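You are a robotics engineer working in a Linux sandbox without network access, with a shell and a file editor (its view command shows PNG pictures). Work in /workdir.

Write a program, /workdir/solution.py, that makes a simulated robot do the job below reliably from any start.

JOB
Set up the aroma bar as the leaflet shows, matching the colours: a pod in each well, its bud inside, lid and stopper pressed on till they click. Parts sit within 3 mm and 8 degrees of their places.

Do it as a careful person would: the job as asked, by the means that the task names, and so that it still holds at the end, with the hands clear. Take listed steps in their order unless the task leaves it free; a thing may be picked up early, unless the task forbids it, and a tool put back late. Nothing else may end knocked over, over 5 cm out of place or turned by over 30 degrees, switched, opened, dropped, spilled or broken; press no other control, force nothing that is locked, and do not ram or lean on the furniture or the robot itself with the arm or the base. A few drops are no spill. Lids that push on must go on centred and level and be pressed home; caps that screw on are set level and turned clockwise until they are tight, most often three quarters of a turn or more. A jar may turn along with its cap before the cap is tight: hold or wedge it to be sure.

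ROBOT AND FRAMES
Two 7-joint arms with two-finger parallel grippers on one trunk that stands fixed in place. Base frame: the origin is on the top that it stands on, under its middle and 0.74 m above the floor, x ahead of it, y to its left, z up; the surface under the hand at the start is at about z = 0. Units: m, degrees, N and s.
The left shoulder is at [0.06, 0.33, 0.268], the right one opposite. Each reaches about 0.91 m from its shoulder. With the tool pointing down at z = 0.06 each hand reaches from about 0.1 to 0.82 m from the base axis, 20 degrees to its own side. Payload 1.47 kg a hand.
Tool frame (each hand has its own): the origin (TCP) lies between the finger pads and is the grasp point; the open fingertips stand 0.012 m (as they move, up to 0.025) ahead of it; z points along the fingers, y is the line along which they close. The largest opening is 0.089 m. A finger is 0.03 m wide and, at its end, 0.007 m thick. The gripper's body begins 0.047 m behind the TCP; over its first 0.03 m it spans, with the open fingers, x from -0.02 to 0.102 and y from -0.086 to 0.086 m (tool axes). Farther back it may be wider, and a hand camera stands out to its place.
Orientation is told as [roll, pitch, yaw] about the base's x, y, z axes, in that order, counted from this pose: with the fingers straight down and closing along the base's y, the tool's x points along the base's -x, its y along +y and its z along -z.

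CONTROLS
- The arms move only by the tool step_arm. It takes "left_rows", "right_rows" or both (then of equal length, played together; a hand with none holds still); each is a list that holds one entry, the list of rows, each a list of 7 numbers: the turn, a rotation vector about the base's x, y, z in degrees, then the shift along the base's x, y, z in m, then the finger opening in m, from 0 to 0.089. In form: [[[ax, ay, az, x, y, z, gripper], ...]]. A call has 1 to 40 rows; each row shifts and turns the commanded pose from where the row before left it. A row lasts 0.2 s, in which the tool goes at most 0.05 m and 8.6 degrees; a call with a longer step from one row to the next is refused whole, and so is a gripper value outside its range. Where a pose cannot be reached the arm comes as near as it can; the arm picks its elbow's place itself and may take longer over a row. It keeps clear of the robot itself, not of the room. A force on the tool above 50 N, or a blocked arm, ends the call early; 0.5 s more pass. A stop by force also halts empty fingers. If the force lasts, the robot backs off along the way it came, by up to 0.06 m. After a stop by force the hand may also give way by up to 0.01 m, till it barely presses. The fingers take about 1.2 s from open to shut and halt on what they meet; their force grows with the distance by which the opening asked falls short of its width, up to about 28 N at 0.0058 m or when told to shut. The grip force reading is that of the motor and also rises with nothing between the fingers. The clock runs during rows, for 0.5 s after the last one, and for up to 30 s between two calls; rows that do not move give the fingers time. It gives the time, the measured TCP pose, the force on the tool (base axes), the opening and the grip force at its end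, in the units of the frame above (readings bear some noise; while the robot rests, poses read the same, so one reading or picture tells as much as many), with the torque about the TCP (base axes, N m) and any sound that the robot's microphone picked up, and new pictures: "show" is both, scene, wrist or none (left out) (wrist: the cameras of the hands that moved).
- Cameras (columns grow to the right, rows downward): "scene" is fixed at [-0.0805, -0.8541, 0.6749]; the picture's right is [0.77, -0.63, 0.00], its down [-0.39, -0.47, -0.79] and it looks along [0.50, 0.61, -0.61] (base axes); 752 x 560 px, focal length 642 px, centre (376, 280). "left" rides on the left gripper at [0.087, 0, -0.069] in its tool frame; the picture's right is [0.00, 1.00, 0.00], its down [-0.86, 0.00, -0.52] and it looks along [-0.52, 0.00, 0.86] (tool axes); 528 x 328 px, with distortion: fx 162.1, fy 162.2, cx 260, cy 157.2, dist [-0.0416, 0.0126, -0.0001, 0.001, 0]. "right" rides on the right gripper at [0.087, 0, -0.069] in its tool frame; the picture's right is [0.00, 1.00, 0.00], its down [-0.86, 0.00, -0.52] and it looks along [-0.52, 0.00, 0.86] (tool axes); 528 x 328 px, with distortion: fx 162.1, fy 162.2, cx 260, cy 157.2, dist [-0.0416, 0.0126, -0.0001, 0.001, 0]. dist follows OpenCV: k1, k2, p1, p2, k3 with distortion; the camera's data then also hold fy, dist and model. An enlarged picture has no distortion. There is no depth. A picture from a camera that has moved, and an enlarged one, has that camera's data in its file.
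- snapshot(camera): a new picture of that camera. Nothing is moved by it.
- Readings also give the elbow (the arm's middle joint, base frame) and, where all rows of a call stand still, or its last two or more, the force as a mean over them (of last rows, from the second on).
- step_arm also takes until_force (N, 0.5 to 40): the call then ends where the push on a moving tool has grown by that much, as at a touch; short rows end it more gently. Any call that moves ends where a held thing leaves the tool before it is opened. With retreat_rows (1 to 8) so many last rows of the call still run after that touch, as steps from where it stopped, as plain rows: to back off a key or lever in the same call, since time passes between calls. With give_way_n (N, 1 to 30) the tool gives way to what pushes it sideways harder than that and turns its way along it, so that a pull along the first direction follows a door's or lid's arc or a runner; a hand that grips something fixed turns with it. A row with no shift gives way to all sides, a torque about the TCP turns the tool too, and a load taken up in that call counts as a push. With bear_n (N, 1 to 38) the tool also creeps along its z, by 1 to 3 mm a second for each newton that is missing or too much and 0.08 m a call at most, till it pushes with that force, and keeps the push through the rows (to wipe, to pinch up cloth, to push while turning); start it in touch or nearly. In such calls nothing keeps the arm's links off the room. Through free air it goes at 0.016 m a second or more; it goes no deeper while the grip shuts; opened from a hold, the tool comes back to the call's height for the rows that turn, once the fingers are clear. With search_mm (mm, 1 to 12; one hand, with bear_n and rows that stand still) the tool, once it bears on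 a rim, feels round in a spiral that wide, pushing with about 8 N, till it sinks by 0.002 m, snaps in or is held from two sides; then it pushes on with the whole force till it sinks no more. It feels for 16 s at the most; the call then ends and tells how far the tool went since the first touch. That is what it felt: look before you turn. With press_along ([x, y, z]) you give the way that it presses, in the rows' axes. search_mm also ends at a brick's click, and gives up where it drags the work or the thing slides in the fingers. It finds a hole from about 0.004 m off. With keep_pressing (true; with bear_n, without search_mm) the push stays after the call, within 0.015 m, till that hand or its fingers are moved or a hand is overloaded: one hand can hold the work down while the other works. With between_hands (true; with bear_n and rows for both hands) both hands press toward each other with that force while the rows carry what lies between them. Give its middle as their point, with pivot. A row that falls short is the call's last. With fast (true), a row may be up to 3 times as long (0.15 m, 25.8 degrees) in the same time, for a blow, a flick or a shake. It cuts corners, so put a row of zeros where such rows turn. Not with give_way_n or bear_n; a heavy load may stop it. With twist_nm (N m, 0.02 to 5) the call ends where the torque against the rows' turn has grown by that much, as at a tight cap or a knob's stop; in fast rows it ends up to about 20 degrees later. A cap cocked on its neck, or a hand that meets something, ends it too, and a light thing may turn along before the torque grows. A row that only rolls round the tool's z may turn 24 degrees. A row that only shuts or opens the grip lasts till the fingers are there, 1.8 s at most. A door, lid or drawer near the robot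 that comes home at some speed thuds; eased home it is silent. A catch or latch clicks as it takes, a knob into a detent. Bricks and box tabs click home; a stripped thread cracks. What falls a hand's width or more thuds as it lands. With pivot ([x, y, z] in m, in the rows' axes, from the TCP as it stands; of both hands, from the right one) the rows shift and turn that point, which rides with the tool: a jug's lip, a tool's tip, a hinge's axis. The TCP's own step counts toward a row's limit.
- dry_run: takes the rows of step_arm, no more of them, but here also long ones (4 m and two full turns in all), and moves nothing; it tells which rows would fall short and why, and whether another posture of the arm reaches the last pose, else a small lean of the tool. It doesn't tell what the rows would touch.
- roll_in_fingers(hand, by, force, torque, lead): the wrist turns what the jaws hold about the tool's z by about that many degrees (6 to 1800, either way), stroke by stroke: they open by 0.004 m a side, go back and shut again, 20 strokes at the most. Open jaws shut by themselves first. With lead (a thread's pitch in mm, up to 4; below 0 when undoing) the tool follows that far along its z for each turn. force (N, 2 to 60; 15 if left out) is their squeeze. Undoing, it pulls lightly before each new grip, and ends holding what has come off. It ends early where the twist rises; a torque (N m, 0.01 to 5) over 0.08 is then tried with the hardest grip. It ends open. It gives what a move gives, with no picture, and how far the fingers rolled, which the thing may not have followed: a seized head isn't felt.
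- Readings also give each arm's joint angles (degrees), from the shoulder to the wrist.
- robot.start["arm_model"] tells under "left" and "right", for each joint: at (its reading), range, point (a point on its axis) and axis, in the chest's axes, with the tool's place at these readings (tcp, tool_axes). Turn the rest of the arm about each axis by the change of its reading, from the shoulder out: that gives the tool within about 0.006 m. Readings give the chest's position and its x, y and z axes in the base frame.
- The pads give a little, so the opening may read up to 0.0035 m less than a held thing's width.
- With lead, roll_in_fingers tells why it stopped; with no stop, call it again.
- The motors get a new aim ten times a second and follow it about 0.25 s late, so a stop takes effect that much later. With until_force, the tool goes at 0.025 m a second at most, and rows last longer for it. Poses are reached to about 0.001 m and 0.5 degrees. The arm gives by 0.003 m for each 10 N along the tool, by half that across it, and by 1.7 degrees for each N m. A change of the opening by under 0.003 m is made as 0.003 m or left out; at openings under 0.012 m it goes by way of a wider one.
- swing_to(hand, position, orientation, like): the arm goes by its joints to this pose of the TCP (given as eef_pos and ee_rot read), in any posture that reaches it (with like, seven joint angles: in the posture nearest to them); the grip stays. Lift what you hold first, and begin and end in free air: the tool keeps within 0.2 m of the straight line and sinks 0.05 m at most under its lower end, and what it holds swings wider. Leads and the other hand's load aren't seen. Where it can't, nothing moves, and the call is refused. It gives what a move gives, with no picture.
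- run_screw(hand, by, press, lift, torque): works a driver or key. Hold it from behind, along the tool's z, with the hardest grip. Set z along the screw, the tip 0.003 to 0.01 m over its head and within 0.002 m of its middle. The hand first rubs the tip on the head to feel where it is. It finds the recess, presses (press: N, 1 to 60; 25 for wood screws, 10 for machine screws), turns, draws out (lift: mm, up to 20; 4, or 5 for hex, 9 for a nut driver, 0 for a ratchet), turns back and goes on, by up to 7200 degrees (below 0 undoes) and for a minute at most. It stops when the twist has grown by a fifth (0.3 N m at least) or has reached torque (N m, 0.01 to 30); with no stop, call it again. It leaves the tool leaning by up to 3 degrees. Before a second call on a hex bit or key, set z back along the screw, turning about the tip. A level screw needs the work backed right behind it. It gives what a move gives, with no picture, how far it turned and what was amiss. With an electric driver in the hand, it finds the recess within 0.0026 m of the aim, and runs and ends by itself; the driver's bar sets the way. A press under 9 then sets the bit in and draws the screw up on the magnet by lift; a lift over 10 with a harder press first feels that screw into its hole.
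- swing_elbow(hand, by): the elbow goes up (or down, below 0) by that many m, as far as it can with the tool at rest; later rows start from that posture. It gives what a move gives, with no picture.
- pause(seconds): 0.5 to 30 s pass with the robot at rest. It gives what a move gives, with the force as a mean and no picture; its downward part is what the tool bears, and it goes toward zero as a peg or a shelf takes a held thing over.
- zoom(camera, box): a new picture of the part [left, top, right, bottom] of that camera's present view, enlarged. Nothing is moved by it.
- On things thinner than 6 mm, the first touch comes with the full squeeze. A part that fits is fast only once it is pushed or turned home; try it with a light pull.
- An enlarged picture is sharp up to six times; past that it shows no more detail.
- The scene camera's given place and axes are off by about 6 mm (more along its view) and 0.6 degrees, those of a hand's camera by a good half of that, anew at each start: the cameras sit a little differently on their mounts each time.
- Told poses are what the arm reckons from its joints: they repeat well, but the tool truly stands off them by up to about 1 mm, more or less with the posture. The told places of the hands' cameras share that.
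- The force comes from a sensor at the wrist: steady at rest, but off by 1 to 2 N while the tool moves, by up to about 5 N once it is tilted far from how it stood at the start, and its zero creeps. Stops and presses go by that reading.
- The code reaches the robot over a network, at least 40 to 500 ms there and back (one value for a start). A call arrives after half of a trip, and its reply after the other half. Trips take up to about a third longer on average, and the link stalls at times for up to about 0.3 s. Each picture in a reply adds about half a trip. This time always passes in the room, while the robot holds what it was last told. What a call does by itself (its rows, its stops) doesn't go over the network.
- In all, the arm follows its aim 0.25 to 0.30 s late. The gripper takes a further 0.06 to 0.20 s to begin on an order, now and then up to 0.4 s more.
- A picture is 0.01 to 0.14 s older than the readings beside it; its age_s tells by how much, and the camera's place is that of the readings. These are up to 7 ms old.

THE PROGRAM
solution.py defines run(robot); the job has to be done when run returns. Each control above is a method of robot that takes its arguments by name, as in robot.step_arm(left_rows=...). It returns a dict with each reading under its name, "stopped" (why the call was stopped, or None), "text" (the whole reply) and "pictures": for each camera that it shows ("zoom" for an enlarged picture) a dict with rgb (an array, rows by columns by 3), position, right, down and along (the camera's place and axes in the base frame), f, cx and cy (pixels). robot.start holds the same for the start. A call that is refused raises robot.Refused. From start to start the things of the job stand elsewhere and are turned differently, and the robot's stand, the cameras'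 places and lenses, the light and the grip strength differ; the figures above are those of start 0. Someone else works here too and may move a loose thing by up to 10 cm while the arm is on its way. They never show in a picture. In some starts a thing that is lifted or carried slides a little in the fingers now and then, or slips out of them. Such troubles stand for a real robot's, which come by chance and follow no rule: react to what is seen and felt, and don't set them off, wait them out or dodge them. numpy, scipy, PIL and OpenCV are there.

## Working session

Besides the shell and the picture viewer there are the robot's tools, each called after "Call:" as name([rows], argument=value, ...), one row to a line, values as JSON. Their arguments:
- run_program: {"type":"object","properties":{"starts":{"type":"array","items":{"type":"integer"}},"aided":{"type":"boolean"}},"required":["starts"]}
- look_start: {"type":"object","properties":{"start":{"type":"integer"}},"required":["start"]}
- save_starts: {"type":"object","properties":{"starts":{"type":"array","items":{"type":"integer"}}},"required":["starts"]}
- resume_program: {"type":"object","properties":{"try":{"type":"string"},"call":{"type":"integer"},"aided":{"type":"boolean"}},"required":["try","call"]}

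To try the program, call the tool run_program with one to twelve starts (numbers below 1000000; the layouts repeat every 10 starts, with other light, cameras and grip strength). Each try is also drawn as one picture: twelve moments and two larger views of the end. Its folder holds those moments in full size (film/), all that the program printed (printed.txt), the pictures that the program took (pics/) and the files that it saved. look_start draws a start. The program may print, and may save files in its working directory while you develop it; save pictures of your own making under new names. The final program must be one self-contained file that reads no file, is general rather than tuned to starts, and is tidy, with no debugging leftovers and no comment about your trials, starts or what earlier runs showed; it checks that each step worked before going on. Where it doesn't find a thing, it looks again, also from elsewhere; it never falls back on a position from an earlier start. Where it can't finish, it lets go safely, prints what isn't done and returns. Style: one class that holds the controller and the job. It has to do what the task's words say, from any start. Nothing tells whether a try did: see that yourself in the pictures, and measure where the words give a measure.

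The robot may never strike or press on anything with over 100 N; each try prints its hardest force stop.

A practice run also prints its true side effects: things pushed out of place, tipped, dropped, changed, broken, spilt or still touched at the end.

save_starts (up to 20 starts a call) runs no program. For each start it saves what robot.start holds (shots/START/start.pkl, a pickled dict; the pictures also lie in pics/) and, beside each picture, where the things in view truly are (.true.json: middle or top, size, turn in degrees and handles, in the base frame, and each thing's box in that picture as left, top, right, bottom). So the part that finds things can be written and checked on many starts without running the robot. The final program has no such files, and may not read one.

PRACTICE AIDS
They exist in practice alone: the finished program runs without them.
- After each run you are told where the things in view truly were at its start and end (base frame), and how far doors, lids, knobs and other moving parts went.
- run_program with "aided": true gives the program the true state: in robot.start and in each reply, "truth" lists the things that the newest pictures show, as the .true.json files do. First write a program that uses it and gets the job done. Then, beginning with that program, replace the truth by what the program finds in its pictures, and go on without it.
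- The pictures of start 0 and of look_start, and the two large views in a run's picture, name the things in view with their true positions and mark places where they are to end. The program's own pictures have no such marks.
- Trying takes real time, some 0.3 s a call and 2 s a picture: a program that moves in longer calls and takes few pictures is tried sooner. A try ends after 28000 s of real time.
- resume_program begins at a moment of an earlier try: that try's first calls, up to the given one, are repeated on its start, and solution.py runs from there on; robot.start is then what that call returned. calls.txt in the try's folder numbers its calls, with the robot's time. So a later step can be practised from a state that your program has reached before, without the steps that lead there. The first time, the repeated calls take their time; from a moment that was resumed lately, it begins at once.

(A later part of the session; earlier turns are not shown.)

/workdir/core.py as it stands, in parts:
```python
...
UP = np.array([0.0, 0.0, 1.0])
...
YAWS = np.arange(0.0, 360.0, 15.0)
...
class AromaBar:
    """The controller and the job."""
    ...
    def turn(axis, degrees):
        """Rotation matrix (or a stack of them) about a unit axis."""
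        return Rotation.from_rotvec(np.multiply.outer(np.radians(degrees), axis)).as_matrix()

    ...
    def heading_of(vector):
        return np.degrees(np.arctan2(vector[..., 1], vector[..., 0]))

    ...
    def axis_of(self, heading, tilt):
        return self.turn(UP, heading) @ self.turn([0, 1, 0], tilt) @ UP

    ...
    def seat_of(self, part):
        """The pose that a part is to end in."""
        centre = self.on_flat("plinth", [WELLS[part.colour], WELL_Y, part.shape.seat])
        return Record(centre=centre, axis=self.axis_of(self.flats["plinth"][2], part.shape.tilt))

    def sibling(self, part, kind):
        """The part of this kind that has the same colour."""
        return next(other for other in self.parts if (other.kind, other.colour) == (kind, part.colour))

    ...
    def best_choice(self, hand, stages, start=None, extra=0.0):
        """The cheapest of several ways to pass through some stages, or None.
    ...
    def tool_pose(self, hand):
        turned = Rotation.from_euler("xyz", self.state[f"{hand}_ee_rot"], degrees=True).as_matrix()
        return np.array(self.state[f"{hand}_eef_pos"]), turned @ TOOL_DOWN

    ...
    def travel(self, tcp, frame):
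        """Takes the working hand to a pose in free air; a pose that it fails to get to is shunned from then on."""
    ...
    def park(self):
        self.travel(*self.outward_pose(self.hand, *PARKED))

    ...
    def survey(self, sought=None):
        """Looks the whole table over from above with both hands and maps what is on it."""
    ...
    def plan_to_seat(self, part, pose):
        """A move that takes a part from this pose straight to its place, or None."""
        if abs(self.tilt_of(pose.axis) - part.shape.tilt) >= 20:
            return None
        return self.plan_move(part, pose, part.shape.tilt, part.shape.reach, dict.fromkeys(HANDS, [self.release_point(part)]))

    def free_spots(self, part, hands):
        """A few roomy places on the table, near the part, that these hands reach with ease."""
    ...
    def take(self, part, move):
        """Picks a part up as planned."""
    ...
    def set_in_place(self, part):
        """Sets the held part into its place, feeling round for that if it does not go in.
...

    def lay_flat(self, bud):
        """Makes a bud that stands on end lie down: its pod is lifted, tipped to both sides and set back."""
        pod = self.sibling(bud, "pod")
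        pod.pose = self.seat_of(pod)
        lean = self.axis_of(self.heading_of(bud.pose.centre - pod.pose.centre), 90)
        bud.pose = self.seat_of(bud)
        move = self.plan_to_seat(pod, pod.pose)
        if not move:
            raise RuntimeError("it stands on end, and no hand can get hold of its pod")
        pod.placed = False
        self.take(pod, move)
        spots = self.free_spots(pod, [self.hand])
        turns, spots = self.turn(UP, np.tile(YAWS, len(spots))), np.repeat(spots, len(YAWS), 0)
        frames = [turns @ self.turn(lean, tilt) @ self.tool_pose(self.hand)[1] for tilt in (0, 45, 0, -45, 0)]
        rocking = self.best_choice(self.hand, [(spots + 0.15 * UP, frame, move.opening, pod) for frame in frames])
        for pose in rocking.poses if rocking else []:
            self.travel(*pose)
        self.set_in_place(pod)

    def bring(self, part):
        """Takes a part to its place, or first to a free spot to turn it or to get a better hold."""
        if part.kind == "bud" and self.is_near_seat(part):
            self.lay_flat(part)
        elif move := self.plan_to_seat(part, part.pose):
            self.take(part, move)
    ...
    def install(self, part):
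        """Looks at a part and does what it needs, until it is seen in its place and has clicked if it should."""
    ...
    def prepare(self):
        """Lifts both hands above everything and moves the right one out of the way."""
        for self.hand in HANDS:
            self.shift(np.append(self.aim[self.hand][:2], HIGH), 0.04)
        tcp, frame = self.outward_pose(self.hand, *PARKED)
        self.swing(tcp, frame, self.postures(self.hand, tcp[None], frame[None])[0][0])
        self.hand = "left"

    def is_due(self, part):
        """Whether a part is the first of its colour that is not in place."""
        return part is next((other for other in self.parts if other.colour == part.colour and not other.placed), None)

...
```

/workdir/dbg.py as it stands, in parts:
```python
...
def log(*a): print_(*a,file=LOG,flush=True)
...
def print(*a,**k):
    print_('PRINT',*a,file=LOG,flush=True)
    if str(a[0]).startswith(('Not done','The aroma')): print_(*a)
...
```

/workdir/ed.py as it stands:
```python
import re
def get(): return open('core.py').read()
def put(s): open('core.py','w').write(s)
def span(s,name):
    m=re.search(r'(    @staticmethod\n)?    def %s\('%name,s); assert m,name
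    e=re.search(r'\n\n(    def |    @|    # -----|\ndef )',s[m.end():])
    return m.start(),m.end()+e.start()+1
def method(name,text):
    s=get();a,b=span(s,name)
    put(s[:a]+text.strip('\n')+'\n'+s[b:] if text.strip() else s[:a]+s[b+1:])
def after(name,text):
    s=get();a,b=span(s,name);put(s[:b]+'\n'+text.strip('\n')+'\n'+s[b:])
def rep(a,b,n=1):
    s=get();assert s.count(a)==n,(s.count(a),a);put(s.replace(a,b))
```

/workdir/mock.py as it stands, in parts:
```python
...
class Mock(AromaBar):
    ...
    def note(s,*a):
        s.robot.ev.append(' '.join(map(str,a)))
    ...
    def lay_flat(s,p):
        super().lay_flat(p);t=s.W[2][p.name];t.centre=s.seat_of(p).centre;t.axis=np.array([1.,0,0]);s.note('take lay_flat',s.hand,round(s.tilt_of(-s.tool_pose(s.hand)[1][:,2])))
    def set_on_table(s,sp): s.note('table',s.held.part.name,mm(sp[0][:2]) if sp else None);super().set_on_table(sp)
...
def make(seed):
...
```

```bash
cd /workdir && for f in 041_start81 042_start76 042_start70 042_start71 042_start78; do echo == $f; grep -E "seated \w+ pod|lower|INSTALLED \w+ pod" runs/$f/log.txt | grep -B1 -A1 "seated.*pod" | grep -v "None None" | grep -v '^--' | cut -c1-170 | grep -v INSTALLED | head -14; done
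```

```text
== 041_start81
[71 116s]   lower [0.9, -0.0, 0.3]
[94 155s]   seated green pod True [0.5, -0.3, -0.0] [191.4, 228.9, 42.0] tilt 0 hd -75 sc 0.68 | err [0.4, -0.1, -0.0] true tilt 0 yaw 128.0
[121 195s]   lower [0.7, 0.6, 6.9]
[130 207s]   seated orange pod True [0.7, -0.1, 0.0] [261.5, 293.3, 42.0] tilt 0 hd 122 sc 0.72 | err [-0.5, 0.3, 0.0] true tilt 0 yaw -71.0
[149 236s]   lower [-0.1, 0.0, -0.1]
[159 246s]   seated violet pod True [0.8, 0.5, 0.0] [331.3, 357.9, 42.0] tilt 0 hd 74 sc 0.67 | err [-0.7, 0.9, 0.0] true tilt 0 yaw -45.0
[212 336s]   lower [0.6, 0.4, -0.4]
[224 351s]   seated green pod True [1.4, -0.1, 0.0] [192.1, 229.1, 42.0] tilt 0 hd 119 sc 0.64 | err [0.1, 0.1, 0.0] true tilt 0 yaw 128.0
== 042_start76
[466 818s]   lower [1.1, 0.8, 43.1]
[822 1254s]   lower [0.8, 0.2, 7.7]
[833 1266s]   seated orange pod True [0.6, -1.7, -0.0] [322.3, -323.9, 42.0] tilt 0 hd 167 sc 0.69 | err [0.3, 0.1, -0.0] true tilt 0 yaw -10.0
[852 1295s]   lower [0.5, -0.1, 7.2]
[866 1310s]   seated violet pod True [0.2, -1.2, -0.0] [305.7, -229.8, 42.0] tilt 0 hd -149 sc 0.57 | err [0.7, 0.2, -0.0] true tilt 0 yaw -101.0
[983 1519s]   lower [0.8, -0.7, 7.0]
[993 1530s]   seated green pod True [0.6, -1.7, -0.0] [339.2, -417.7, 42.0] tilt 0 hd -79 sc 0.67 | err [1.2, 0.3, -0.0] true tilt 0 yaw -1.0
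== 042_start70
[65 100s]   lower [0.0, 0.2, 0.1]
[74 108s]   seated green pod True [-0.1, 1.0, -0.0] [207.4, -45.4, 42.0] tilt 0 hd 73 sc 0.65 | err [-0.6, 0.6, -0.0] true tilt 0 yaw -120.0
[113 171s]   lower [0.2, -0.6, -0.4]
[123 181s]   seated orange pod True [-0.2, -0.5, -0.0] [268.4, -120.3, 42.0] tilt 0 hd -101 sc 0.70 | err [0.4, -0.3, -0.0] true tilt 0 yaw 42.0
[285 408s]   lower [-0.2, 0.7, 0.2]
[295 418s]   seated violet pod True [0.2, 0.4, -0.0] [329.8, -193.0, 42.0] tilt 0 hd 87 sc 0.62 | err [-0.2, 0.0, -0.0] true tilt 0 yaw 12.0
== 042_start71
[100 147s]   lower [-0.1, -0.4, 1.3]
[113 161s]   seated green pod True [-0.1, -0.0, 0.0] [191.0, 228.6, 42.0] tilt 0 hd 2 sc 0.73 | err [0.0, -0.4, 0.0] true tilt 0 yaw 27.0
[140 201s]   lower [0.5, -0.0, 0.9]
[150 214s]   seated orange pod True [0.0, 0.9, 0.0] [260.9, 294.4, 42.0] tilt 0 hd -96 sc 0.71 | err [-0.1, 1.4, 0.0] true tilt 0 yaw -72.0
[171 241s]   seated violet pod True [-0.4, 0.2, 0.0] [330.3, 358.2, 42.0] tilt 0 hd -93 sc 0.61 | err [-0.7, 0.2, 0.0] true tilt 0 yaw -45.0
[401 600s]   lower [-0.4, -0.2, 10.4]
[414 614s]   seated green pod True [1.3, 0.6, 0.0] [192.1, 230.5, 42.0] tilt 0 hd -172 sc 0.73 | err [0.1, 0.5, 0.0] true tilt 0 yaw 11.0
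== 042_start78
[66 109s]   lower [0.7, -0.2, 0.2]
[75 118s]   seated green pod True [1.2, 0.1, -0.0] [207.1, -30.1, 42.0] tilt 0 hd 42 sc 0.68 | err [0.1, -0.1, -0.0] true tilt 0 yaw -36.0
[98 152s]   lower [0.2, 0.2, 1.4]
[108 161s]   seated orange pod True [0.0, 0.7, -0.0] [262.2, -105.9, 42.0] tilt 0 hd 169 sc 0.70 | err [-0.8, 0.1, -0.0] true tilt 0 yaw 154.0
[149 225s]   seated violet pod False [-0.5, -0.2, 4.8] [318.5, -184.1, 46.8] tilt 12 hd -33 sc 0.56 | err [0.5, -1.1, -0.2] true tilt 13 yaw -111.0
[161 241s]   seated violet pod True [0.3, 0.1, 0.0] [319.3, -183.9, 42.0] tilt 0 hd 93 sc 0.65 | err [0.3, -0.9, 0.0] true tilt 0 yaw -110.0
```

```bash
cd /workdir && export OMP_NUM_THREADS=1 OPENBLAS_NUM_THREADS=1 && timeout 560 python3 mock.py "list(range(10))+list(range(20,30))" 2>&1 | cut -c1-230; python3 mock.py "[1]" -v | cut -c1-600; cp core.py core_v7.py; cat core.py dbg.py > solution.py
```

```text
0: ok n=341 cpu=17 
1: ok n=294 cpu=36 
2: ok n=278 cpu=22 
3: ok n=281 cpu=29 
4: ok n=271 cpu=26 
5: ok n=296 cpu=31 noway right [54.9, -109.4, 90.5] -> [-60.0, -122.8, 90.5]
6: ok n=278 cpu=18 
7: ok n=292 cpu=23 
8: ok n=294 cpu=21 
9: ok n=271 cpu=13 
20: ok n=323 cpu=17 
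21: ok n=298 cpu=32 
22: ok n=285 cpu=20 
23: ok n=280 cpu=26 
24: ok n=274 cpu=25 
25: ok n=301 cpu=19 
26: ok n=277 cpu=14 
27: ok n=277 cpu=20 
28: ok n=293 cpu=15 
29: ok n=268 cpu=11 
1: ok n=294 cpu=33 take green pod left tilt 20 cost 4.0 | take orange pod left tilt 10 cost 2.6 | take green bud left tilt 10 cost 10.0 | take orange bud left tilt 10 cost 8.6 | take green lid left tilt 20 cost 4.1 | take orange lid left tilt 10 cost 7.0 | take violet lid left tilt 10 cost 3.6 | take green stopper left tilt 20 cost 4.1 | take orange stopper left tilt 20 cost 4.3
```

Call:
run_program(starts=[110,111,112,113,114,115,116,117,118,119], aided=true)

```text
start 110: the program ran to its end; ended at 833 s after 598 calls; force stops 0; side effects: none; picture: runs/043_start110/film.png
truly, at the start (base frame, m): aroma plinth middle [0.259, -0.128, 0.014], turned -50.0 degrees; aroma pod middle [0.189, 0.075, 0.024], turned -90.0 degrees; sample bud middle [0.463, -0.154, 0.014], turned -7.0 degrees; aroma pod middle [0.579, 0.163, 0.024], turned 42.0 degrees; sample bud middle [0.457, -0.04, 0.014], turned 5.0 degrees; aroma pod middle [0.483, 0.161, 0.024], turned 82.0 degrees; sample bud middle [0.46, -0.097, 0.014], turned 17.0 degrees; pod lid middle [0.259, -0.542, 0.007], turned 14.0 degrees; pod stopper middle [0.28, -0.424, 0.011], turned 68.0 degrees; pod lid middle [0.322, -0.348, 0.007], turned 71.0 degrees; pod stopper middle [0.483, -0.553, 0.011], turned 145.0 degrees; pod lid middle [0.449, -0.453, 0.007], turned -104.0 degrees; pod stopper middle [0.446, -0.234, 0.011], turned 177.0 degrees; sample dish middle [0.459, -0.097, 0.006], turned -87.0 degrees; stopper block middle [0.455, -0.315, 0.008], turned -90.0 degrees; leaflet middle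 [0.641, -0.158, 0.133], turned -93.0 degrees
truly, at the end (base frame, m): aroma plinth middle [0.259, -0.127, 0.014], turned -50.0 degrees; aroma pod middle [0.208, -0.046, 0.042], turned -90.0 degrees; sample bud middle [0.209, -0.047, 0.044], turned 17.0 degrees; aroma pod middle [0.269, -0.119, 0.042], turned -18.0 degrees; sample bud middle [0.267, -0.122, 0.044], turned -29.0 degrees; aroma pod middle [0.33, -0.193, 0.042], turned 67.0 degrees; sample bud middle [0.327, -0.195, 0.044], turned 5.0 degrees; pod stopper middle [0.208, -0.046, 0.078], turned 124.0 degrees; pod lid middle [0.269, -0.119, 0.067], turned 161.0 degrees; pod stopper middle [0.269, -0.119, 0.078], turned 159.0 degrees; pod lid middle [0.33, -0.193, 0.067], turned -60.0 degrees; pod stopper middle [0.33, -0.193, 0.078], turned -133.0 degrees; scrap tray middle [0.4, 0.81, 0.011], turned -90.0 degrees
The aroma bar is set up.

start 111: the program ran to its end; ended at 655 s after 489 calls; force stops 0; side effects: none; picture: runs/043_start111/film.png
truly, at the start (base frame, m): aroma plinth middle [0.269, 0.285, 0.014], turned 42.0 degrees; aroma pod middle [0.729, 0.257, 0.024], turned -127.0 degrees; sample bud middle [0.444, 0.147, 0.014], turned -55.0 degrees; aroma pod middle [0.665, 0.399, 0.024], turned -102.0 degrees; sample bud middle [0.525, 0.227, 0.014], turned -43.0 degrees; aroma pod middle [0.438, 0.281, 0.024], turned -45.0 degrees; sample bud middle [0.485, 0.187, 0.014], turned -31.0 degrees; pod lid middle [0.194, 0.043, 0.007], turned -59.0 degrees; pod stopper middle [0.328, 0.127, 0.011], turned 152.0 degrees; pod lid middle [0.069, -0.116, 0.007], turned 71.0 degrees; pod lid middle [0.193, -0.167, 0.007], turned 165.0 degrees; pod stopper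 middle [0.235, 0.107, 0.011], turned 66.0 degrees; leaflet middle [0.563, 0.004, 0.133], turned -136.0 degrees; stopper block middle [0.311, 0.021, 0.008], turned -135.0 degrees; sample dish middle [0.484, 0.187, 0.006], turned -135.0 degrees
truly, at the end (base frame, m): aroma plinth middle [0.269, 0.285, 0.014], turned 42.0 degrees; aroma pod middle [0.192, 0.229, 0.042], turned 102.0 degrees; sample bud middle [0.192, 0.231, 0.044], turned -171.0 degrees; aroma pod middle [0.262, 0.293, 0.042], turned -43.0 degrees; sample bud middle [0.264, 0.292, 0.044], turned 156.0 degrees; aroma pod middle [0.332, 0.358, 0.042], turned -15.0 degrees; sample bud middle [0.328, 0.351, 0.044], turned -32.0 degrees; pod lid middle [0.192, 0.229, 0.067], turned -134.0 degrees; pod stopper middle [0.192, 0.229, 0.078], turned -133.0 degrees; pod lid middle [0.262, 0.293, 0.067], turned 71.0 degrees; pod stopper middle [0.262, 0.293, 0.078], turned 25.0 degrees; pod lid middle [0.332, 0.358, 0.067], turned -44.0 degrees; pod stopper middle [0.332, 0.358, 0.078], turned 93.0 degrees
The aroma bar is set up.

start 112: the program ran to its end; ended at 628 s after 468 calls; force stops 0; side effects: none; picture: runs/043_start112/film.png
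truly, at the start (base frame, m): aroma plinth middle [0.284, -0.254, 0.014], turned 102.0 degrees; aroma pod middle [0.092, -0.146, 0.024], turned -145.0 degrees; sample bud middle [0.421, -0.075, 0.014], turned 42.0 degrees; aroma pod middle [0.293, 0.17, 0.024], turned -67.0 degrees; sample bud middle [0.331, -0.004, 0.014], turned 54.0 degrees; aroma pod middle [0.179, 0.088, 0.024], turned 101.0 degrees; sample bud middle [0.376, -0.04, 0.014], turned 66.0 degrees; pod lid middle [0.666, -0.517, 0.007], turned 82.0 degrees; pod stopper middle [0.466, -0.382, 0.011], turned -137.0 degrees; pod lid middle [0.594, -0.357, 0.007], turned 140.0 degrees; pod stopper middle [0.551, -0.286, 0.011], turned 112.0 degrees; pod lid middle [0.779, -0.249, 0.007], turned 17.0 degrees; pod stopper middle [0.607, -0.165, 0.011], turned 2.0 degrees; leaflet middle [0.601, 0.033, 0.133], turned -45.0 degrees; sample dish middle [0.376, -0.04, 0.006], turned -38.0 degrees; stopper block middle [0.545, -0.184, 0.008], turned -45.0 degrees
truly, at the end (base frame, m): aroma plinth middle [0.284, -0.254, 0.014], turned 102.0 degrees; aroma pod middle [0.294, -0.349, 0.042], turned -145.0 degrees; sample bud middle [0.294, -0.35, 0.044], turned -5.0 degrees; aroma pod middle [0.274, -0.256, 0.042], turned -172.0 degrees; sample bud middle [0.276, -0.255, 0.044], turned 119.0 degrees; aroma pod middle [0.253, -0.163, 0.042], turned 101.0 degrees; sample bud middle [0.254, -0.159, 0.044], turned 99.0 degrees; pod lid middle [0.294, -0.349, 0.067], turned 172.0 degrees; pod stopper middle [0.294, -0.349, 0.078], turned -92.0 degrees; pod lid middle [0.274, -0.256, 0.067], turned -145.0 degrees; pod stopper middle [0.274, -0.256, 0.078], turned 67.0 degrees; pod lid middle [0.253, -0.163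, 0.067], turned 152.0 degrees; pod stopper middle [0.253, -0.163, 0.078], turned 77.0 degrees
The aroma bar is set up.

start 113: the program ran to its end; ended at 661 s after 486 calls; force stops 0; side effects: none; picture: runs/043_start113/film.png
truly, at the start (base frame, m): aroma plinth middle [0.248, -0.205, 0.014], turned 75.0 degrees; aroma pod middle [0.189, -0.001, 0.024], turned 105.0 degrees; sample bud middle [0.378, -0.021, 0.014], turned 31.0 degrees; aroma pod middle [0.09, 0.105, 0.024], turned 149.0 degrees; sample bud middle [0.304, 0.065, 0.014], turned 43.0 degrees; aroma pod middle [0.336, 0.215, 0.024], turned -77.0 degrees; sample bud middle [0.341, 0.022, 0.014], turned 55.0 degrees; pod lid middle [0.566, -0.501, 0.007], turned -120.0 degrees; pod stopper middle [0.757, -0.366, 0.011], turned 103.0 degrees; pod lid middle [0.766, -0.186, 0.007], turned -140.0 degrees; pod stopper middle [0.431, -0.077, 0.011], turned 165.0 degrees; pod lid middle [0.416, -0.366, 0.007], turned -153.0 degrees; pod stopper middle [0.564, -0.401, 0.011], turned 29.0 degrees; leaflet middle [0.593, 0.042, 0.133], turned -45.0 degrees; sample dish middle [0.34, 0.021, 0.006], turned -49.0 degrees; stopper block middle [0.545, -0.184, 0.008], turned -45.0 degrees
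truly, at the end (base frame, m): aroma plinth middle [0.248, -0.205, 0.014], turned 75.0 degrees; aroma pod middle [0.212, -0.294, 0.042], turned 45.0 degrees; sample bud middle [0.212, -0.29, 0.044], turned -25.0 degrees; aroma pod middle [0.237, -0.202, 0.042], turned 150.0 degrees; sample bud middle [0.234, -0.199, 0.044], turned 21.0 degrees; aroma pod middle [0.262, -0.109, 0.042], turned -16.0 degrees; sample bud middle [0.265, -0.109, 0.044], turned 39.0 degrees; pod lid middle [0.212, -0.294, 0.067], turned 1.0 degrees; pod stopper middle [0.212, -0.294, 0.078], turned 2.0 degrees; pod lid middle [0.237, -0.202, 0.067], turned -5.0 degrees; pod stopper middle [0.237, -0.202, 0.078], turned 120.0 degrees; pod lid middle [0.262, -0.109, 0.067], turned -87.0 degrees; pod stopper middle [0.262, -0.109, 0.078], turned 45.0 degrees; vape box middle [0.007, 0.658, 0.011], turned -11.0 degrees
The aroma bar is set up.

start 114: the program ran to its end; ended at 966 s after 591 calls; force stops 0; side effects: none; picture: runs/043_start114/film.png
truly, at the start (base frame, m): aroma plinth middle [0.307, -0.314, 0.014], turned 28.0 degrees; aroma pod middle [0.194, -0.02, 0.024], turned 56.0 degrees; sample bud middle [0.404, -0.075, 0.014], turned 28.0 degrees; aroma pod middle [0.188, -0.194, 0.024], turned 175.0 degrees; sample bud middle [0.333, 0.015, 0.014], turned 40.0 degrees; aroma pod middle [0.28, 0.126, 0.024], turned -60.0 degrees; sample bud middle [0.369, -0.03, 0.014], turned 52.0 degrees; pod lid middle [0.72, -0.304, 0.007], turned -152.0 degrees; pod stopper middle [0.461, -0.192, 0.011], turned -30.0 degrees; pod lid middle [0.492, -0.369, 0.007], turned -45.0 degrees; pod stopper middle [0.522, -0.248, 0.011], turned -173.0 degrees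; pod lid middle [0.627, -0.387, 0.007], turned -24.0 degrees; pod stopper middle [0.562, -0.358, 0.011], turned -73.0 degrees; leaflet middle [0.596, 0.024, 0.133], turned -49.0 degrees; sample dish middle [0.368, -0.03, 0.006], turned -52.0 degrees; stopper block middle [0.545, -0.184, 0.008], turned -45.0 degrees
truly, at the end (base frame, m): aroma plinth middle [0.307, -0.314, 0.014], turned 28.0 degrees; aroma pod middle [0.218, -0.348, 0.042], turned -51.0 degrees; sample bud middle [0.219, -0.352, 0.044], turned 26.0 degrees; aroma pod middle [0.302, -0.304, 0.042], turned 175.0 degrees; sample bud middle [0.301, -0.31, 0.044], turned -17.0 degrees; aroma pod middle [0.386, -0.26, 0.042], turned -150.0 degrees; sample bud middle [0.387, -0.263, 0.044], turned -10.0 degrees; pod lid middle [0.218, -0.348, 0.067], turned -75.0 degrees; pod stopper middle [0.218, -0.348, 0.078], turned -59.0 degrees; pod lid middle [0.302, -0.304, 0.067], turned 0.0 degrees; pod stopper middle [0.302, -0.304, 0.078], turned -128.0 degrees; pod lid middle [0.386, -0.26, 0.067], turned -10.0 degrees; pod stopper middle [0.386, -0.26, 0.078], turned -73.0 degrees
The aroma bar is set up.

start 115: the program ran to its end; ended at 692 s after 502 calls; force stops 0; side effects: none; picture: runs/043_start115/film.png
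truly, at the start (base frame, m): aroma plinth middle [0.295, 0.126, 0.014], turned -139.0 degrees; aroma pod middle [0.482, 0.363, 0.024], turned -97.0 degrees; sample bud middle [0.426, 0.03, 0.014], turned -53.0 degrees; aroma pod middle [0.703, 0.239, 0.024], turned -129.0 degrees; sample bud middle [0.503, 0.114, 0.014], turned -41.0 degrees; aroma pod middle [0.593, 0.247, 0.024], turned -38.0 degrees; sample bud middle [0.465, 0.072, 0.014], turned -29.0 degrees; pod lid middle [-0.01, -0.111, 0.007], turned 158.0 degrees; pod stopper middle [0.166, 0.144, 0.011], turned -117.0 degrees; pod lid middle [0.151, -0.107, 0.007], turned 44.0 degrees; pod stopper middle [0.178, -0.022, 0.011], turned -157.0 degrees; pod lid middle [0.225, -0.214, 0.007], turned -40.0 degrees; pod stopper middle [0.168, -0.181, 0.011], turned 72.0 degrees; leaflet middle [0.575, -0.057, 0.133], turned -133.0 degrees; stopper block middle [0.311, -0.049, 0.008], turned -135.0 degrees; sample dish middle [0.464, 0.072, 0.006], turned -133.0 degrees
truly, at the end (base frame, m): aroma plinth middle [0.295, 0.126, 0.014], turned -139.0 degrees; aroma pod middle [0.375, 0.179, 0.042], turned -96.0 degrees; sample bud middle [0.375, 0.179, 0.044], turned -53.0 degrees; aroma pod middle [0.303, 0.117, 0.042], turned -84.0 degrees; sample bud middle [0.305, 0.113, 0.044], turned 27.0 degrees; aroma pod middle [0.231, 0.055, 0.042], turned -53.0 degrees; sample bud middle [0.232, 0.056, 0.044], turned -28.0 degrees; pod lid middle [0.375, 0.179, 0.067], turned 128.0 degrees; pod stopper middle [0.375, 0.179, 0.078], turned -162.0 degrees; pod lid middle [0.303, 0.117, 0.067], turned 104.0 degrees; pod stopper middle [0.303, 0.117, 0.078], turned 158.0 degrees; pod lid middle [0.231, 0.055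, 0.067], turned -40.0 degrees; pod stopper middle [0.231, 0.055, 0.078], turned 42.0 degrees
The aroma bar is set up.

start 116: the program ran to its end; ended at 732 s after 524 calls; force stops 0; side effects: none; picture: runs/043_start116/film.png
truly, at the start (base frame, m): aroma plinth middle [0.334, -0.322, 0.014], turned 100.0 degrees; aroma pod middle [0.076, -0.086, 0.024], turned 78.0 degrees; sample bud middle [0.362, -0.036, 0.014], turned 47.0 degrees; aroma pod middle [0.217, 0.134, 0.024], turned -174.0 degrees; sample bud middle [0.267, 0.027, 0.014], turned 59.0 degrees; aroma pod middle [0.208, -0.137, 0.024], turned -71.0 degrees; sample bud middle [0.314, -0.005, 0.014], turned 71.0 degrees; pod lid middle [0.613, -0.447, 0.007], turned 33.0 degrees; pod stopper middle [0.475, -0.458, 0.011], turned 41.0 degrees; pod lid middle [0.753, -0.338, 0.007], turned -113.0 degrees; pod stopper middle [0.468, -0.069, 0.011], turned -2.0 degrees; pod lid middle [0.648, -0.248, 0.007], turned 42.0 degrees; pod stopper middle [0.531, -0.249, 0.011], turned 35.0 degrees; leaflet middle [0.6, 0.029, 0.133], turned -47.0 degrees; sample dish middle [0.314, -0.005, 0.006], turned -33.0 degrees; stopper block middle [0.544, -0.184, 0.008], turned -45.0 degrees
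truly, at the end (base frame, m): aroma plinth middle [0.334, -0.322, 0.014], turned 100.0 degrees; aroma pod middle [0.339, -0.418, 0.042], turned -28.0 degrees; sample bud middle [0.341, -0.418, 0.044], turned -77.0 degrees; aroma pod middle [0.323, -0.324, 0.042], turned 145.0 degrees; sample bud middle [0.326, -0.324, 0.044], turned -62.0 degrees; aroma pod middle [0.307, -0.23, 0.042], turned -101.0 degrees; sample bud middle [0.308, -0.227, 0.044], turned 49.0 degrees; pod lid middle [0.339, -0.418, 0.067], turned -28.0 degrees; pod stopper middle [0.339, -0.418, 0.078], turned 39.0 degrees; pod lid middle [0.323, -0.324, 0.067], turned -174.0 degrees; pod stopper middle [0.323, -0.324, 0.078], turned -3.0 degrees; pod lid middle [0.307, -0.23, 0.067], turned 116.0 degrees; pod stopper middle [0.307, -0.23, 0.078], turned 80.0 degrees; vape box middle [0.007, 0.658, 0.011], turned -11.0 degrees
The aroma bar is set up.

start 117: the program ran to its end; ended at 767 s after 513 calls; force stops 0; side effects: none; picture: runs/043_start117/film.png
truly, at the start (base frame, m): aroma plinth middle [0.349, 0.359, 0.014], turned 51.0 degrees; aroma pod middle [0.683, 0.385, 0.024], turned -48.0 degrees; sample bud middle [0.397, 0.141, 0.014], turned -52.0 degrees; aroma pod middle [0.505, 0.329, 0.024], turned -147.0 degrees; sample bud middle [0.474, 0.225, 0.014], turned -40.0 degrees; aroma pod middle [0.567, 0.507, 0.024], turned -54.0 degrees; sample bud middle [0.436, 0.183, 0.014], turned -28.0 degrees; pod lid middle [0.091, 0.114, 0.007], turned -177.0 degrees; pod stopper middle [0.386, 0.04, 0.011], turned -125.0 degrees; pod lid middle [0.24, -0.155, 0.007], turned 44.0 degrees; pod stopper middle [0.243, 0.175, 0.011], turned 131.0 degrees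; pod lid middle [0.354, -0.094, 0.007], turned -96.0 degrees; pod stopper middle [0.394, 0.256, 0.011], turned -81.0 degrees; leaflet middle [0.593, 0.062, 0.133], turned -133.0 degrees; stopper block middle [0.311, 0.021, 0.008], turned -135.0 degrees; sample dish middle [0.435, 0.184, 0.006], turned -132.0 degrees
truly, at the end (base frame, m): aroma plinth middle [0.349, 0.359, 0.014], turned 51.0 degrees; aroma pod middle [0.281, 0.293, 0.042], turned -123.0 degrees; sample bud middle [0.282, 0.293, 0.044], turned -78.0 degrees; aroma pod middle [0.341, 0.366, 0.042], turned -162.0 degrees; sample bud middle [0.339, 0.362, 0.044], turned -32.0 degrees; aroma pod middle [0.401, 0.44, 0.042], turned -84.0 degrees; sample bud middle [0.4, 0.442, 0.044], turned -16.0 degrees; pod lid middle [0.281, 0.293, 0.067], turned 124.0 degrees; pod stopper middle [0.281, 0.293, 0.078], turned 83.0 degrees; pod lid middle [0.341, 0.366, 0.067], turned -166.0 degrees; pod stopper middle [0.341, 0.366, 0.078], turned 131.0 degrees; pod lid middle [0.401, 0.44, 0.067], turned 40.0 degrees; pod stopper middle [0.401, 0.44, 0.078], turned -51.0 degrees
The aroma bar is set up.

start 118: the program ran to its end; ended at 694 s after 494 calls; force stops 0; side effects: none; picture: runs/043_start118/film.png
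truly, at the start (base frame, m): aroma plinth middle [0.253, -0.114, 0.014], turned -54.0 degrees; aroma pod middle [0.092, 0.039, 0.024], turned -36.0 degrees; sample bud middle [0.317, 0.035, 0.014], turned 33.0 degrees; aroma pod middle [0.331, 0.277, 0.024], turned 97.0 degrees; sample bud middle [0.239, 0.118, 0.014], turned 45.0 degrees; aroma pod middle [0.097, 0.199, 0.024], turned 148.0 degrees; sample bud middle [0.278, 0.077, 0.014], turned 57.0 degrees; pod lid middle [0.536, -0.396, 0.007], turned 159.0 degrees; pod stopper middle [0.409, -0.011, 0.011], turned 71.0 degrees; pod lid middle [0.43, -0.252, 0.007], turned -35.0 degrees; pod stopper middle [0.498, -0.299, 0.011], turned -12.0 degrees; pod lid middle [0.604, -0.283, 0.007], turned 139.0 degrees; pod stopper middle [0.328, -0.393, 0.011], turned 162.0 degrees; leaflet middle [0.534, 0.062, 0.133], turned -43.0 degrees; sample dish middle [0.277, 0.076, 0.006], turned -47.0 degrees; stopper block middle [0.474, -0.113, 0.008], turned -45.0 degrees
truly, at the end (base frame, m): aroma plinth middle [0.253, -0.114, 0.014], turned -54.0 degrees; aroma pod middle [0.207, -0.03, 0.042], turned -36.0 degrees; sample bud middle [0.21, -0.026, 0.044], turned -37.0 degrees; aroma pod middle [0.264, -0.106, 0.042], turned -7.0 degrees; sample bud middle [0.26, -0.1, 0.044], turned 32.0 degrees; aroma pod middle [0.32, -0.183, 0.042], turned -105.0 degrees; sample bud middle [0.319, -0.19, 0.044], turned -6.0 degrees; pod lid middle [0.207, -0.03, 0.067], turned -66.0 degrees; pod stopper middle [0.207, -0.03, 0.078], turned 116.0 degrees; pod lid middle [0.264, -0.106, 0.067], turned 26.0 degrees; pod stopper middle [0.264, -0.106, 0.078], turned 49.0 degrees; pod lid middle [0.32, -0.183, 0.067], turned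 126.0 degrees; pod stopper middle [0.32, -0.183, 0.078], turned 177.0 degrees; flower tin middle [0.184, 0.481, 0.023], turned -80.0 degrees
The aroma bar is set up.

start 119: the program ran to its end; ended at 1043 s after 683 calls; force stops 0; side effects: none; picture: runs/043_start119/film.png
truly, at the start (base frame, m): aroma plinth middle [0.348, -0.217, 0.014], turned -34.0 degrees; aroma pod middle [0.123, -0.058, 0.024], turned -156.0 degrees; sample bud middle [0.443, -0.096, 0.014], turned 26.0 degrees; aroma pod middle [0.305, 0.099, 0.024], turned -133.0 degrees; sample bud middle [0.375, -0.004, 0.014], turned 38.0 degrees; aroma pod middle [0.188, 0.042, 0.024], turned -47.0 degrees; sample bud middle [0.409, -0.05, 0.014], turned 50.0 degrees; pod lid middle [0.74, -0.398, 0.007], turned -9.0 degrees; pod stopper middle [0.515, -0.404, 0.011], turned 151.0 degrees; pod lid middle [0.538, -0.318, 0.007], turned -45.0 degrees; pod stopper middle [0.446, -0.411, 0.011], turned -101.0 degrees; pod lid middle [0.638, -0.335, 0.007], turned -159.0 degrees; pod stopper middle [0.499, -0.207, 0.011], turned 160.0 degrees; leaflet middle [0.583, 0.052, 0.133], turned -47.0 degrees; sample dish middle [0.409, -0.05, 0.006], turned -54.0 degrees; stopper block middle [0.545, -0.184, 0.008], turned -45.0 degrees
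truly, at the end (base frame, m): aroma plinth middle [0.348, -0.217, 0.014], turned -34.0 degrees; aroma pod middle [0.277, -0.153, 0.042], turned -157.0 degrees; sample bud middle [0.28, -0.158, 0.044], turned 30.0 degrees; aroma pod middle [0.356, -0.206, 0.042], turned -147.0 degrees; sample bud middle [0.354, -0.207, 0.044], turned 36.0 degrees; aroma pod middle [0.434, -0.261, 0.042], turned 28.0 degrees; sample bud middle [0.431, -0.268, 0.044], turned 158.0 degrees; pod lid middle [0.277, -0.153, 0.067], turned -38.0 degrees; pod stopper middle [0.277, -0.153, 0.078], turned 166.0 degrees; pod lid middle [0.356, -0.206, 0.067], turned 0.0 degrees; pod stopper middle [0.356, -0.206, 0.078], turned -41.0 degrees; pod lid middle [0.434, -0.261, 0.067], turned -144.0 degrees; pod stopper middle [0.434, -0.261, 0.078], turned 145.0 degrees
The aroma bar is set up.
```

```bash
cd /workdir && cat > tri.sh <<'E'
#!/bin/bash
grep -E "PRINT|REFUSED|SHORT|FAILED|NOWAY|ROCK|GLIDE|find .* None|seated .* False|survey cpu" runs/$1_start*/log.txt | sed "s/runs.$1_start//;s/.log.txt//;s/PRINT The //" | grep -v "is set up" | awk '!(/survey cpu/ && !seen[substr($0,1,4)]++)' | cut -c1-${2:-130}
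E
chmod +x tri.sh; ./tri.sh 043
```

```text
110:green stopper: it is no longer where it was seen.
111:violet stopper: it slipped out of the fingers.
113:violet lid: it slipped out of the fingers.
114:[166 290s]   ROCK green bud
115:[244 334s]   NOWAY right [53.4, -112.0, 90.4] [-60.9, -125.0, 90.5] there is no clear way for the arm
116:[379 547s]   seated green stopper False [0.2, 0.1, 1.3] [338.2, -417.8, 78.8] tilt 13 hd -67 sc 0.81 | err [-0.8, 1.2, -0.2] t
119:[244 397s]   ROCK violet bud
119:[279 449s]   ROCK violet bud
119:[311 498s]   ROCK violet bud
119:[346 550s]   ROCK violet bud
119:[377 598s]   ROCK violet bud
119:[409 646s]   ROCK violet bud
```

View /workdir/runs/043_start110/film.png

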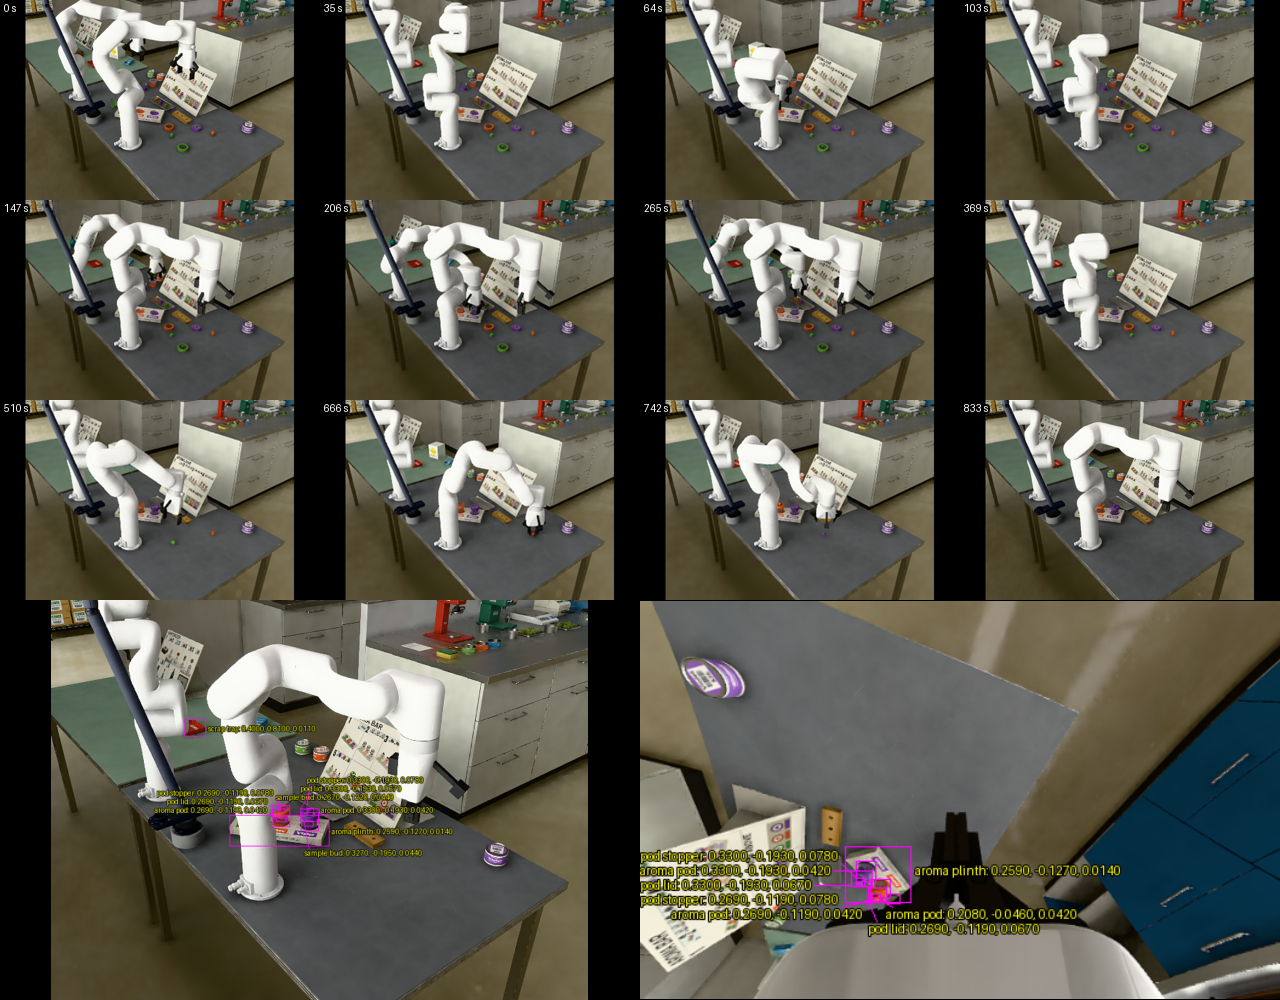

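```bash
cd /workdir && grep -E "green lid|heard" runs/043_start110/log.txt | cut -c1-150 | head -8; grep -E "budtop" runs/043_start11[49]/log.txt | cut -c18-200; sed -n '/INSTALLED orange bud/,/INSTALLED violet bud/p' runs/043_start119/log.txt | grep -vE "plinth" | cut -c1-200 | head -24
```

```text
    sv green lid [259.3, -541.7, 7.0] tilt 0 hd -147 sc 0.68 | err [0.3, 0.3, 0.0] true tilt 0 yaw 14.0
[253 352s] locate green lid [260.0, -540.6, 8.7] tilt 1 hd 1 sc 0.84 | err [1.0, 1.4, 1.7] true tilt 0 yaw 14.0
[279 384s]   seated green lid True [-0.8, 1.1, 1.7] [206.2, -46.4, 68.7] tilt 2 hd 31 sc 0.79 | err [-0.8, -0.4, 0.7] true tilt 0 yaw 29.0
[279 384s] locate green lid [206.2, -46.4, 68.7] tilt 2 hd 31 sc 0.79 | err [-0.8, -0.4, 0.7] true tilt 0 yaw 29.0
  [286] heard snap [[-0.6, -0.1, 0.1], [-3.4, -5.1, 18.6]]
[288 394s] INSTALLED green lid cpu 2.2
  [325] heard snap [[-0.6, 0.0, 0.1], [-4.6, -2.8, 16.8]]
  [365] heard snap [[-0.4, -0.1, -0.1], [-2.8, -2.2, 17.0]]
/log.txt:[165 290s]   budtop green bud [6.9, -1.4, 66.0] ([9.1, -2.4, 9.0], 54, [0.032, 0.073])
/log.txt:[197 352s]   budtop green bud [0.3, 7.8, 55.0] ([1.1, 7.6, 1.0], 0, [0.034, 0.054])
/log.txt:[234 419s]   budtop orange bud [-0.3, -5.0, 52.0] ([0.2, -6.4, 1.0], 61, [0.029, 0.058])
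/log.txt:[263 469s]   budtop violet bud [0.0, -3.5, 53.0] ([0.2, -3.4, 1.0], 60, [0.029, 0.059])
/log.txt:[164 258s]   budtop green bud [5.3, -7.0, 53.0] ([4.9, -5.6, 1.0], 60, [0.029, 0.059])
/log.txt:[209 336s]   budtop orange bud [-1.4, -1.2, 53.0] ([-1.7, -0.7, 1.0], 0, [0.034, 0.054])
/log.txt:[243 397s]   budtop violet bud [5.2, 3.2, 67.0] ([5.3, 3.0, 9.0], 90, [0.034, 0.07])
/log.txt:[278 449s]   budtop violet bud [2.3, 11.5, 67.0] ([3.4, 12.0, 9.0], 90, [0.034, 0.07])
/log.txt:[310 498s]   budtop violet bud [-0.6, 12.0, 67.0] ([-0.5, 11.2, 9.0], 90, [0.034, 0.07])
/log.txt:[345 550s]   budtop violet bud [5.4, -9.6, 68.0] ([4.8, -10.8, 9.0], 90, [0.034, 0.07])
/log.txt:[376 598s]   budtop violet bud [6.9, 10.4, 68.0] ([6.0, 11.4, 9.0], 90, [0.034, 0.07])
/log.txt:[408 646s]   budtop violet bud [-4.2, 9.6, 67.0] ([-6.0, 9.3, 9.0], 90, [0.034, 0.07])
/log.txt:[440 695s]   budtop violet bud [1.1, -4.3, 52.0] ([-1.9, -7.5, 1.0], 120, [0.029, 0.059])
[209 336s] INSTALLED orange bud cpu 3.2
[213 342s] locate violet bud [408.2, -50.9, 14.0] tilt 90 hd 49 sc 0.84 | err [-0.8, -0.9, 0.0] true tilt 0 yaw 50.0
[213 342s]   take right cost 4.1 tilt 0 -> 0 wider 0.0 spot [0.0, 0.0, 17.7] goal [433.2, -260.7, 74.5] [39.0, 16.0, 0.0, 134.0, 0.0, 30.0, -10.0]
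[222 361s]   lastlook bud 0.86 [-0.3, -0.4, 0.0]
[225 368s]   lastlook bud 0.87 [-0.4, -0.5, 0.0]
[231 378s]   held [-0.4, -0.0, 18.1] ('true', [1.1, -0.4, 17.7], 0) cmd 0.021 0.0207 1.6
[236 388s]   letgo ('true', [0.7, 0.2, 18.3], 0) [-0.4, -0.0, 18.1]
[243 397s]   budtop violet bud [5.2, 3.2, 67.0] ([5.3, 3.0, 9.0], 90, [0.034, 0.07])
[244 397s] locate violet bud [438.0, -257.8, 53.0] tilt 0 hd 0 sc 0.00 | err [-0.0, 0.2, 1.0] true tilt 90 yaw 6.0
[244 397s]   ROCK violet bud
[244 397s]   take right cost 1.4 tilt 0 -> 0 wider -0.0 spot [0.0, 0.0, 13.5] goal [432.7, -261.0, 42.0] [10.0, 2.0, 0.0, 148.0, 0.0, 30.0, -20.0]
[250 410s]   held [-0.7, -0.0, 14.1] ('true', [-0.1, 0.1, 14.3], 0) cmd 0.044 0.0559 28.0
[261 429s]   lower [0.6, 0.1, 6.4]
[267 436s]   push 7 [-0.1, -0.4, -6.5] z 0.056 False
[267 436s]   letgo ('true', [0.1, -0.3, 14.0], 0) [-0.7, -0.0, 14.1]
[274 444s]   seated violet pod True [0.9, -0.2, 0.0] [433.6, -261.2, 42.0] tilt 0 hd 174 sc 0.65 | err [-0.4, -0.2, 0.0] true tilt 0 yaw -92.0
[274 444s] locate violet pod [433.6, -261.2, 42.0] tilt 0 hd 174 sc 0.65 | err [-0.4, -0.2, 0.0] true tilt 0 yaw -92.0
[274 444s] INSTALLED violet pod cpu 0.4
[278 449s]   budtop violet bud [2.3, 11.5, 67.0] ([3.4, 12.0, 9.0], 90, [0.034, 0.07])
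[279 449s] locate violet bud [434.9, -249.5, 53.0] tilt 0 hd 0 sc 0.00 | err [-1.1, -0.5, 1.0] true tilt 90 yaw 52.0
[279 449s]   ROCK violet bud
[279 449s]   take right cost 1.4 tilt 0 -> 0 wider -0.0 spot [0.0, 0.0, 13.5] goal [432.5, -261.2, 42.0] [10.0, 2.0, 0.0, 148.0, 0.0, 30.0, 10.0]
[285 461s]   held [0.2, -0.0, 13.7] ('true', [1.4, -0.4, 13.7], 0) cmd 0.044 0.0559 27.5
[296 483s]   lower [0.3, 0.3, 0.1]
```

```bash
cd /workdir && export OMP_NUM_THREADS=1 OPENBLAS_NUM_THREADS=1 && python3 - <<'E'
from ed import *
method('lay_flat','''    def lay_flat(self, bud):
        """Makes a bud that stands on end lie down: its pod is lifted, tipped this way and that, and set back.

        A bud that leans on the wall falls when tipped to the side; an upright one is made to lean first.
        """
        pod = self.sibling(bud, "pod")
        pod.pose = self.seat_of(pod)
        lean = self.heading_of(bud.pose.centre - pod.pose.centre)
        bud.pose = self.seat_of(bud)
        move = self.plan_to_seat(pod, pod.pose)
        if not move:
            raise RuntimeError("it stands on end, and no hand can get hold of its pod")
        pod.placed = False
        self.take(pod, move)
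        spots, level = self.free_spots(pod, [self.hand]), self.tool_pose(self.hand)[1]
        turns, spots = self.turn(UP, np.tile(YAWS, len(spots))), np.repeat(spots, len(YAWS), 0)
        frames = [level] + [self.turn(self.axis_of(lean + side, 90), tilt) @ level
                            for side, tilt in product((0, 180, 270, 0, 180), (45, 0))]
        stages = [(spots + 0.15 * UP, turns @ frame, move.opening, pod) for frame in frames]
        rocking = self.best_choice(self.hand, stages)
        for pose in rocking.poses if rocking else []:
            self.travel(*pose)
        self.set_in_place(pod)
''')
s=open('mock.py').read()
s=s.replace("super().lay_flat(p);t=","n=s.robot.n;super().lay_flat(p);s.note('rock calls',s.robot.n-n);t=")
open('mock.py','w').write(s)
E
cat > T7.py <<'E'
class T(Dbg):
    def run(s):
        s.prepare();s.survey()
        for p in s.parts[:6]: p.pose=s.seat_of(p);p.placed=p.name!='violet bud';p.handled=True
        s.install(s.parts[5]);s.park()
JOB=T
E
cat core.py dbg.py T7.py > solution.py; sed -n '276,280p' runs/043_start119/calls.txt | cut -c1-150; cat > t1.py <<'E'
from mock import *
import mock
def f(n):
    j=make(n);j.pstand=1;j.is_due=lambda p:p.kind in('pod','bud') and AromaBar.is_due(j,p);core.print=lambda *a:j.note('PRINT',*a);j.run()
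    return n,[e for e in j.robot.ev if not e.startswith(('take g','take o','take v','stands','PRINT Not'))]
from multiprocessing import Pool
with Pool(2) as P:
    for o in P.imap(f,range(10)): print(o)
E
python3 t1.py | cut -c1-300
```

```text
276 447.3 s zoom
277 448.6 s swing_to
278 448.9 s zoom
279 449.4 s zoom
280 451.1 s step_arm
(0, ['rock calls 22', 'take lay_flat left 0', 'rock calls 22', 'take lay_flat left 0', 'rock calls 24', 'take lay_flat left 0'])
(1, ['rock calls 24', 'take lay_flat left 30', 'rock calls 24', 'take lay_flat left 20', 'rock calls 22', 'take lay_flat left 0'])
(2, ['rock calls 22', 'take lay_flat right 10', 'rock calls 22', 'take lay_flat right 10', 'rock calls 22', 'take lay_flat right 0'])
(3, ['rock calls 24', 'take lay_flat right 30', 'rock calls 22', 'take lay_flat right 10', 'rock calls 22', 'take lay_flat right 0'])
(4, ['rock calls 24', 'take lay_flat right 30', 'rock calls 22', 'take lay_flat right 10', 'rock calls 22', 'take lay_flat right 0'])
(5, ['rock calls 11', 'take lay_flat right 0', 'rock calls 24', 'take lay_flat right 0', 'rock calls 24', 'take lay_flat right 0'])
(6, ['rock calls 22', 'take lay_flat right 0', 'rock calls 22', 'take lay_flat right 0', 'rock calls 22', 'take lay_flat right 0'])
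(7, ['rock calls 22', 'take lay_flat left 10', 'rock calls 22', 'take lay_flat left 0', 'rock calls 22', 'take lay_flat left 0'])
(8, ['rock calls 11', 'take lay_flat left 0', 'rock calls 22', 'take lay_flat left 0', 'rock calls 28', 'take lay_flat left 0'])
(9, ['rock calls 22', 'take lay_flat right 0', 'rock calls 22', 'take lay_flat right 0', 'rock calls 22', 'take lay_flat right 0'])
```

Call:
resume_program(try="043_start119", call=278, aided=true)

```text
start 119: the program ran to its end; ended at 682 s after 138 calls; force stops 0; side effects: none; picture: runs/044_start119/film.png
truly, at the start (base frame, m): aroma plinth middle [0.348, -0.217, 0.014], turned -34.0 degrees; aroma pod middle [0.123, -0.058, 0.024], turned -156.0 degrees; sample bud middle [0.443, -0.096, 0.014], turned 26.0 degrees; aroma pod middle [0.305, 0.099, 0.024], turned -133.0 degrees; sample bud middle [0.375, -0.004, 0.014], turned 38.0 degrees; aroma pod middle [0.188, 0.042, 0.024], turned -47.0 degrees; sample bud middle [0.409, -0.05, 0.014], turned 50.0 degrees; pod lid middle [0.74, -0.398, 0.007], turned -9.0 degrees; pod stopper middle [0.515, -0.404, 0.011], turned 151.0 degrees; pod lid middle [0.538, -0.318, 0.007], turned -45.0 degrees; pod stopper middle [0.446, -0.411, 0.011], turned -101.0 degrees; pod lid middle [0.638, -0.335, 0.007], turned -159.0 degrees; pod stopper middle [0.499, -0.207, 0.011], turned 160.0 degrees; leaflet middle [0.583, 0.052, 0.133], turned -47.0 degrees; sample dish middle [0.409, -0.05, 0.006], turned -54.0 degrees; stopper block middle [0.545, -0.184, 0.008], turned -45.0 degrees
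truly, at the end (base frame, m): aroma plinth middle [0.348, -0.217, 0.014], turned -34.0 degrees; aroma pod middle [0.277, -0.154, 0.042], turned -156.0 degrees; sample bud middle [0.281, -0.16, 0.044], turned 29.0 degrees; aroma pod middle [0.355, -0.208, 0.042], turned -148.0 degrees; sample bud middle [0.353, -0.208, 0.044], turned 35.0 degrees; aroma pod middle [0.434, -0.262, 0.042], turned 148.0 degrees; sample bud middle [0.433, -0.254, 0.044], turned 8.0 degrees; pod lid middle [0.74, -0.398, 0.007], turned -9.0 degrees; pod stopper middle [0.515, -0.404, 0.011], turned 151.0 degrees; pod lid middle [0.538, -0.318, 0.007], turned -45.0 degrees; pod stopper middle [0.446, -0.411, 0.011], turned -101.0 degrees; pod lid middle [0.638, -0.335, 0.007], turned -159.0 degrees; pod stopper middle [0.499, -0.207, 0.011], turned 160.0 degrees; vape box middle [0.007, 0.658, 0.011], turned -11.0 degrees
```

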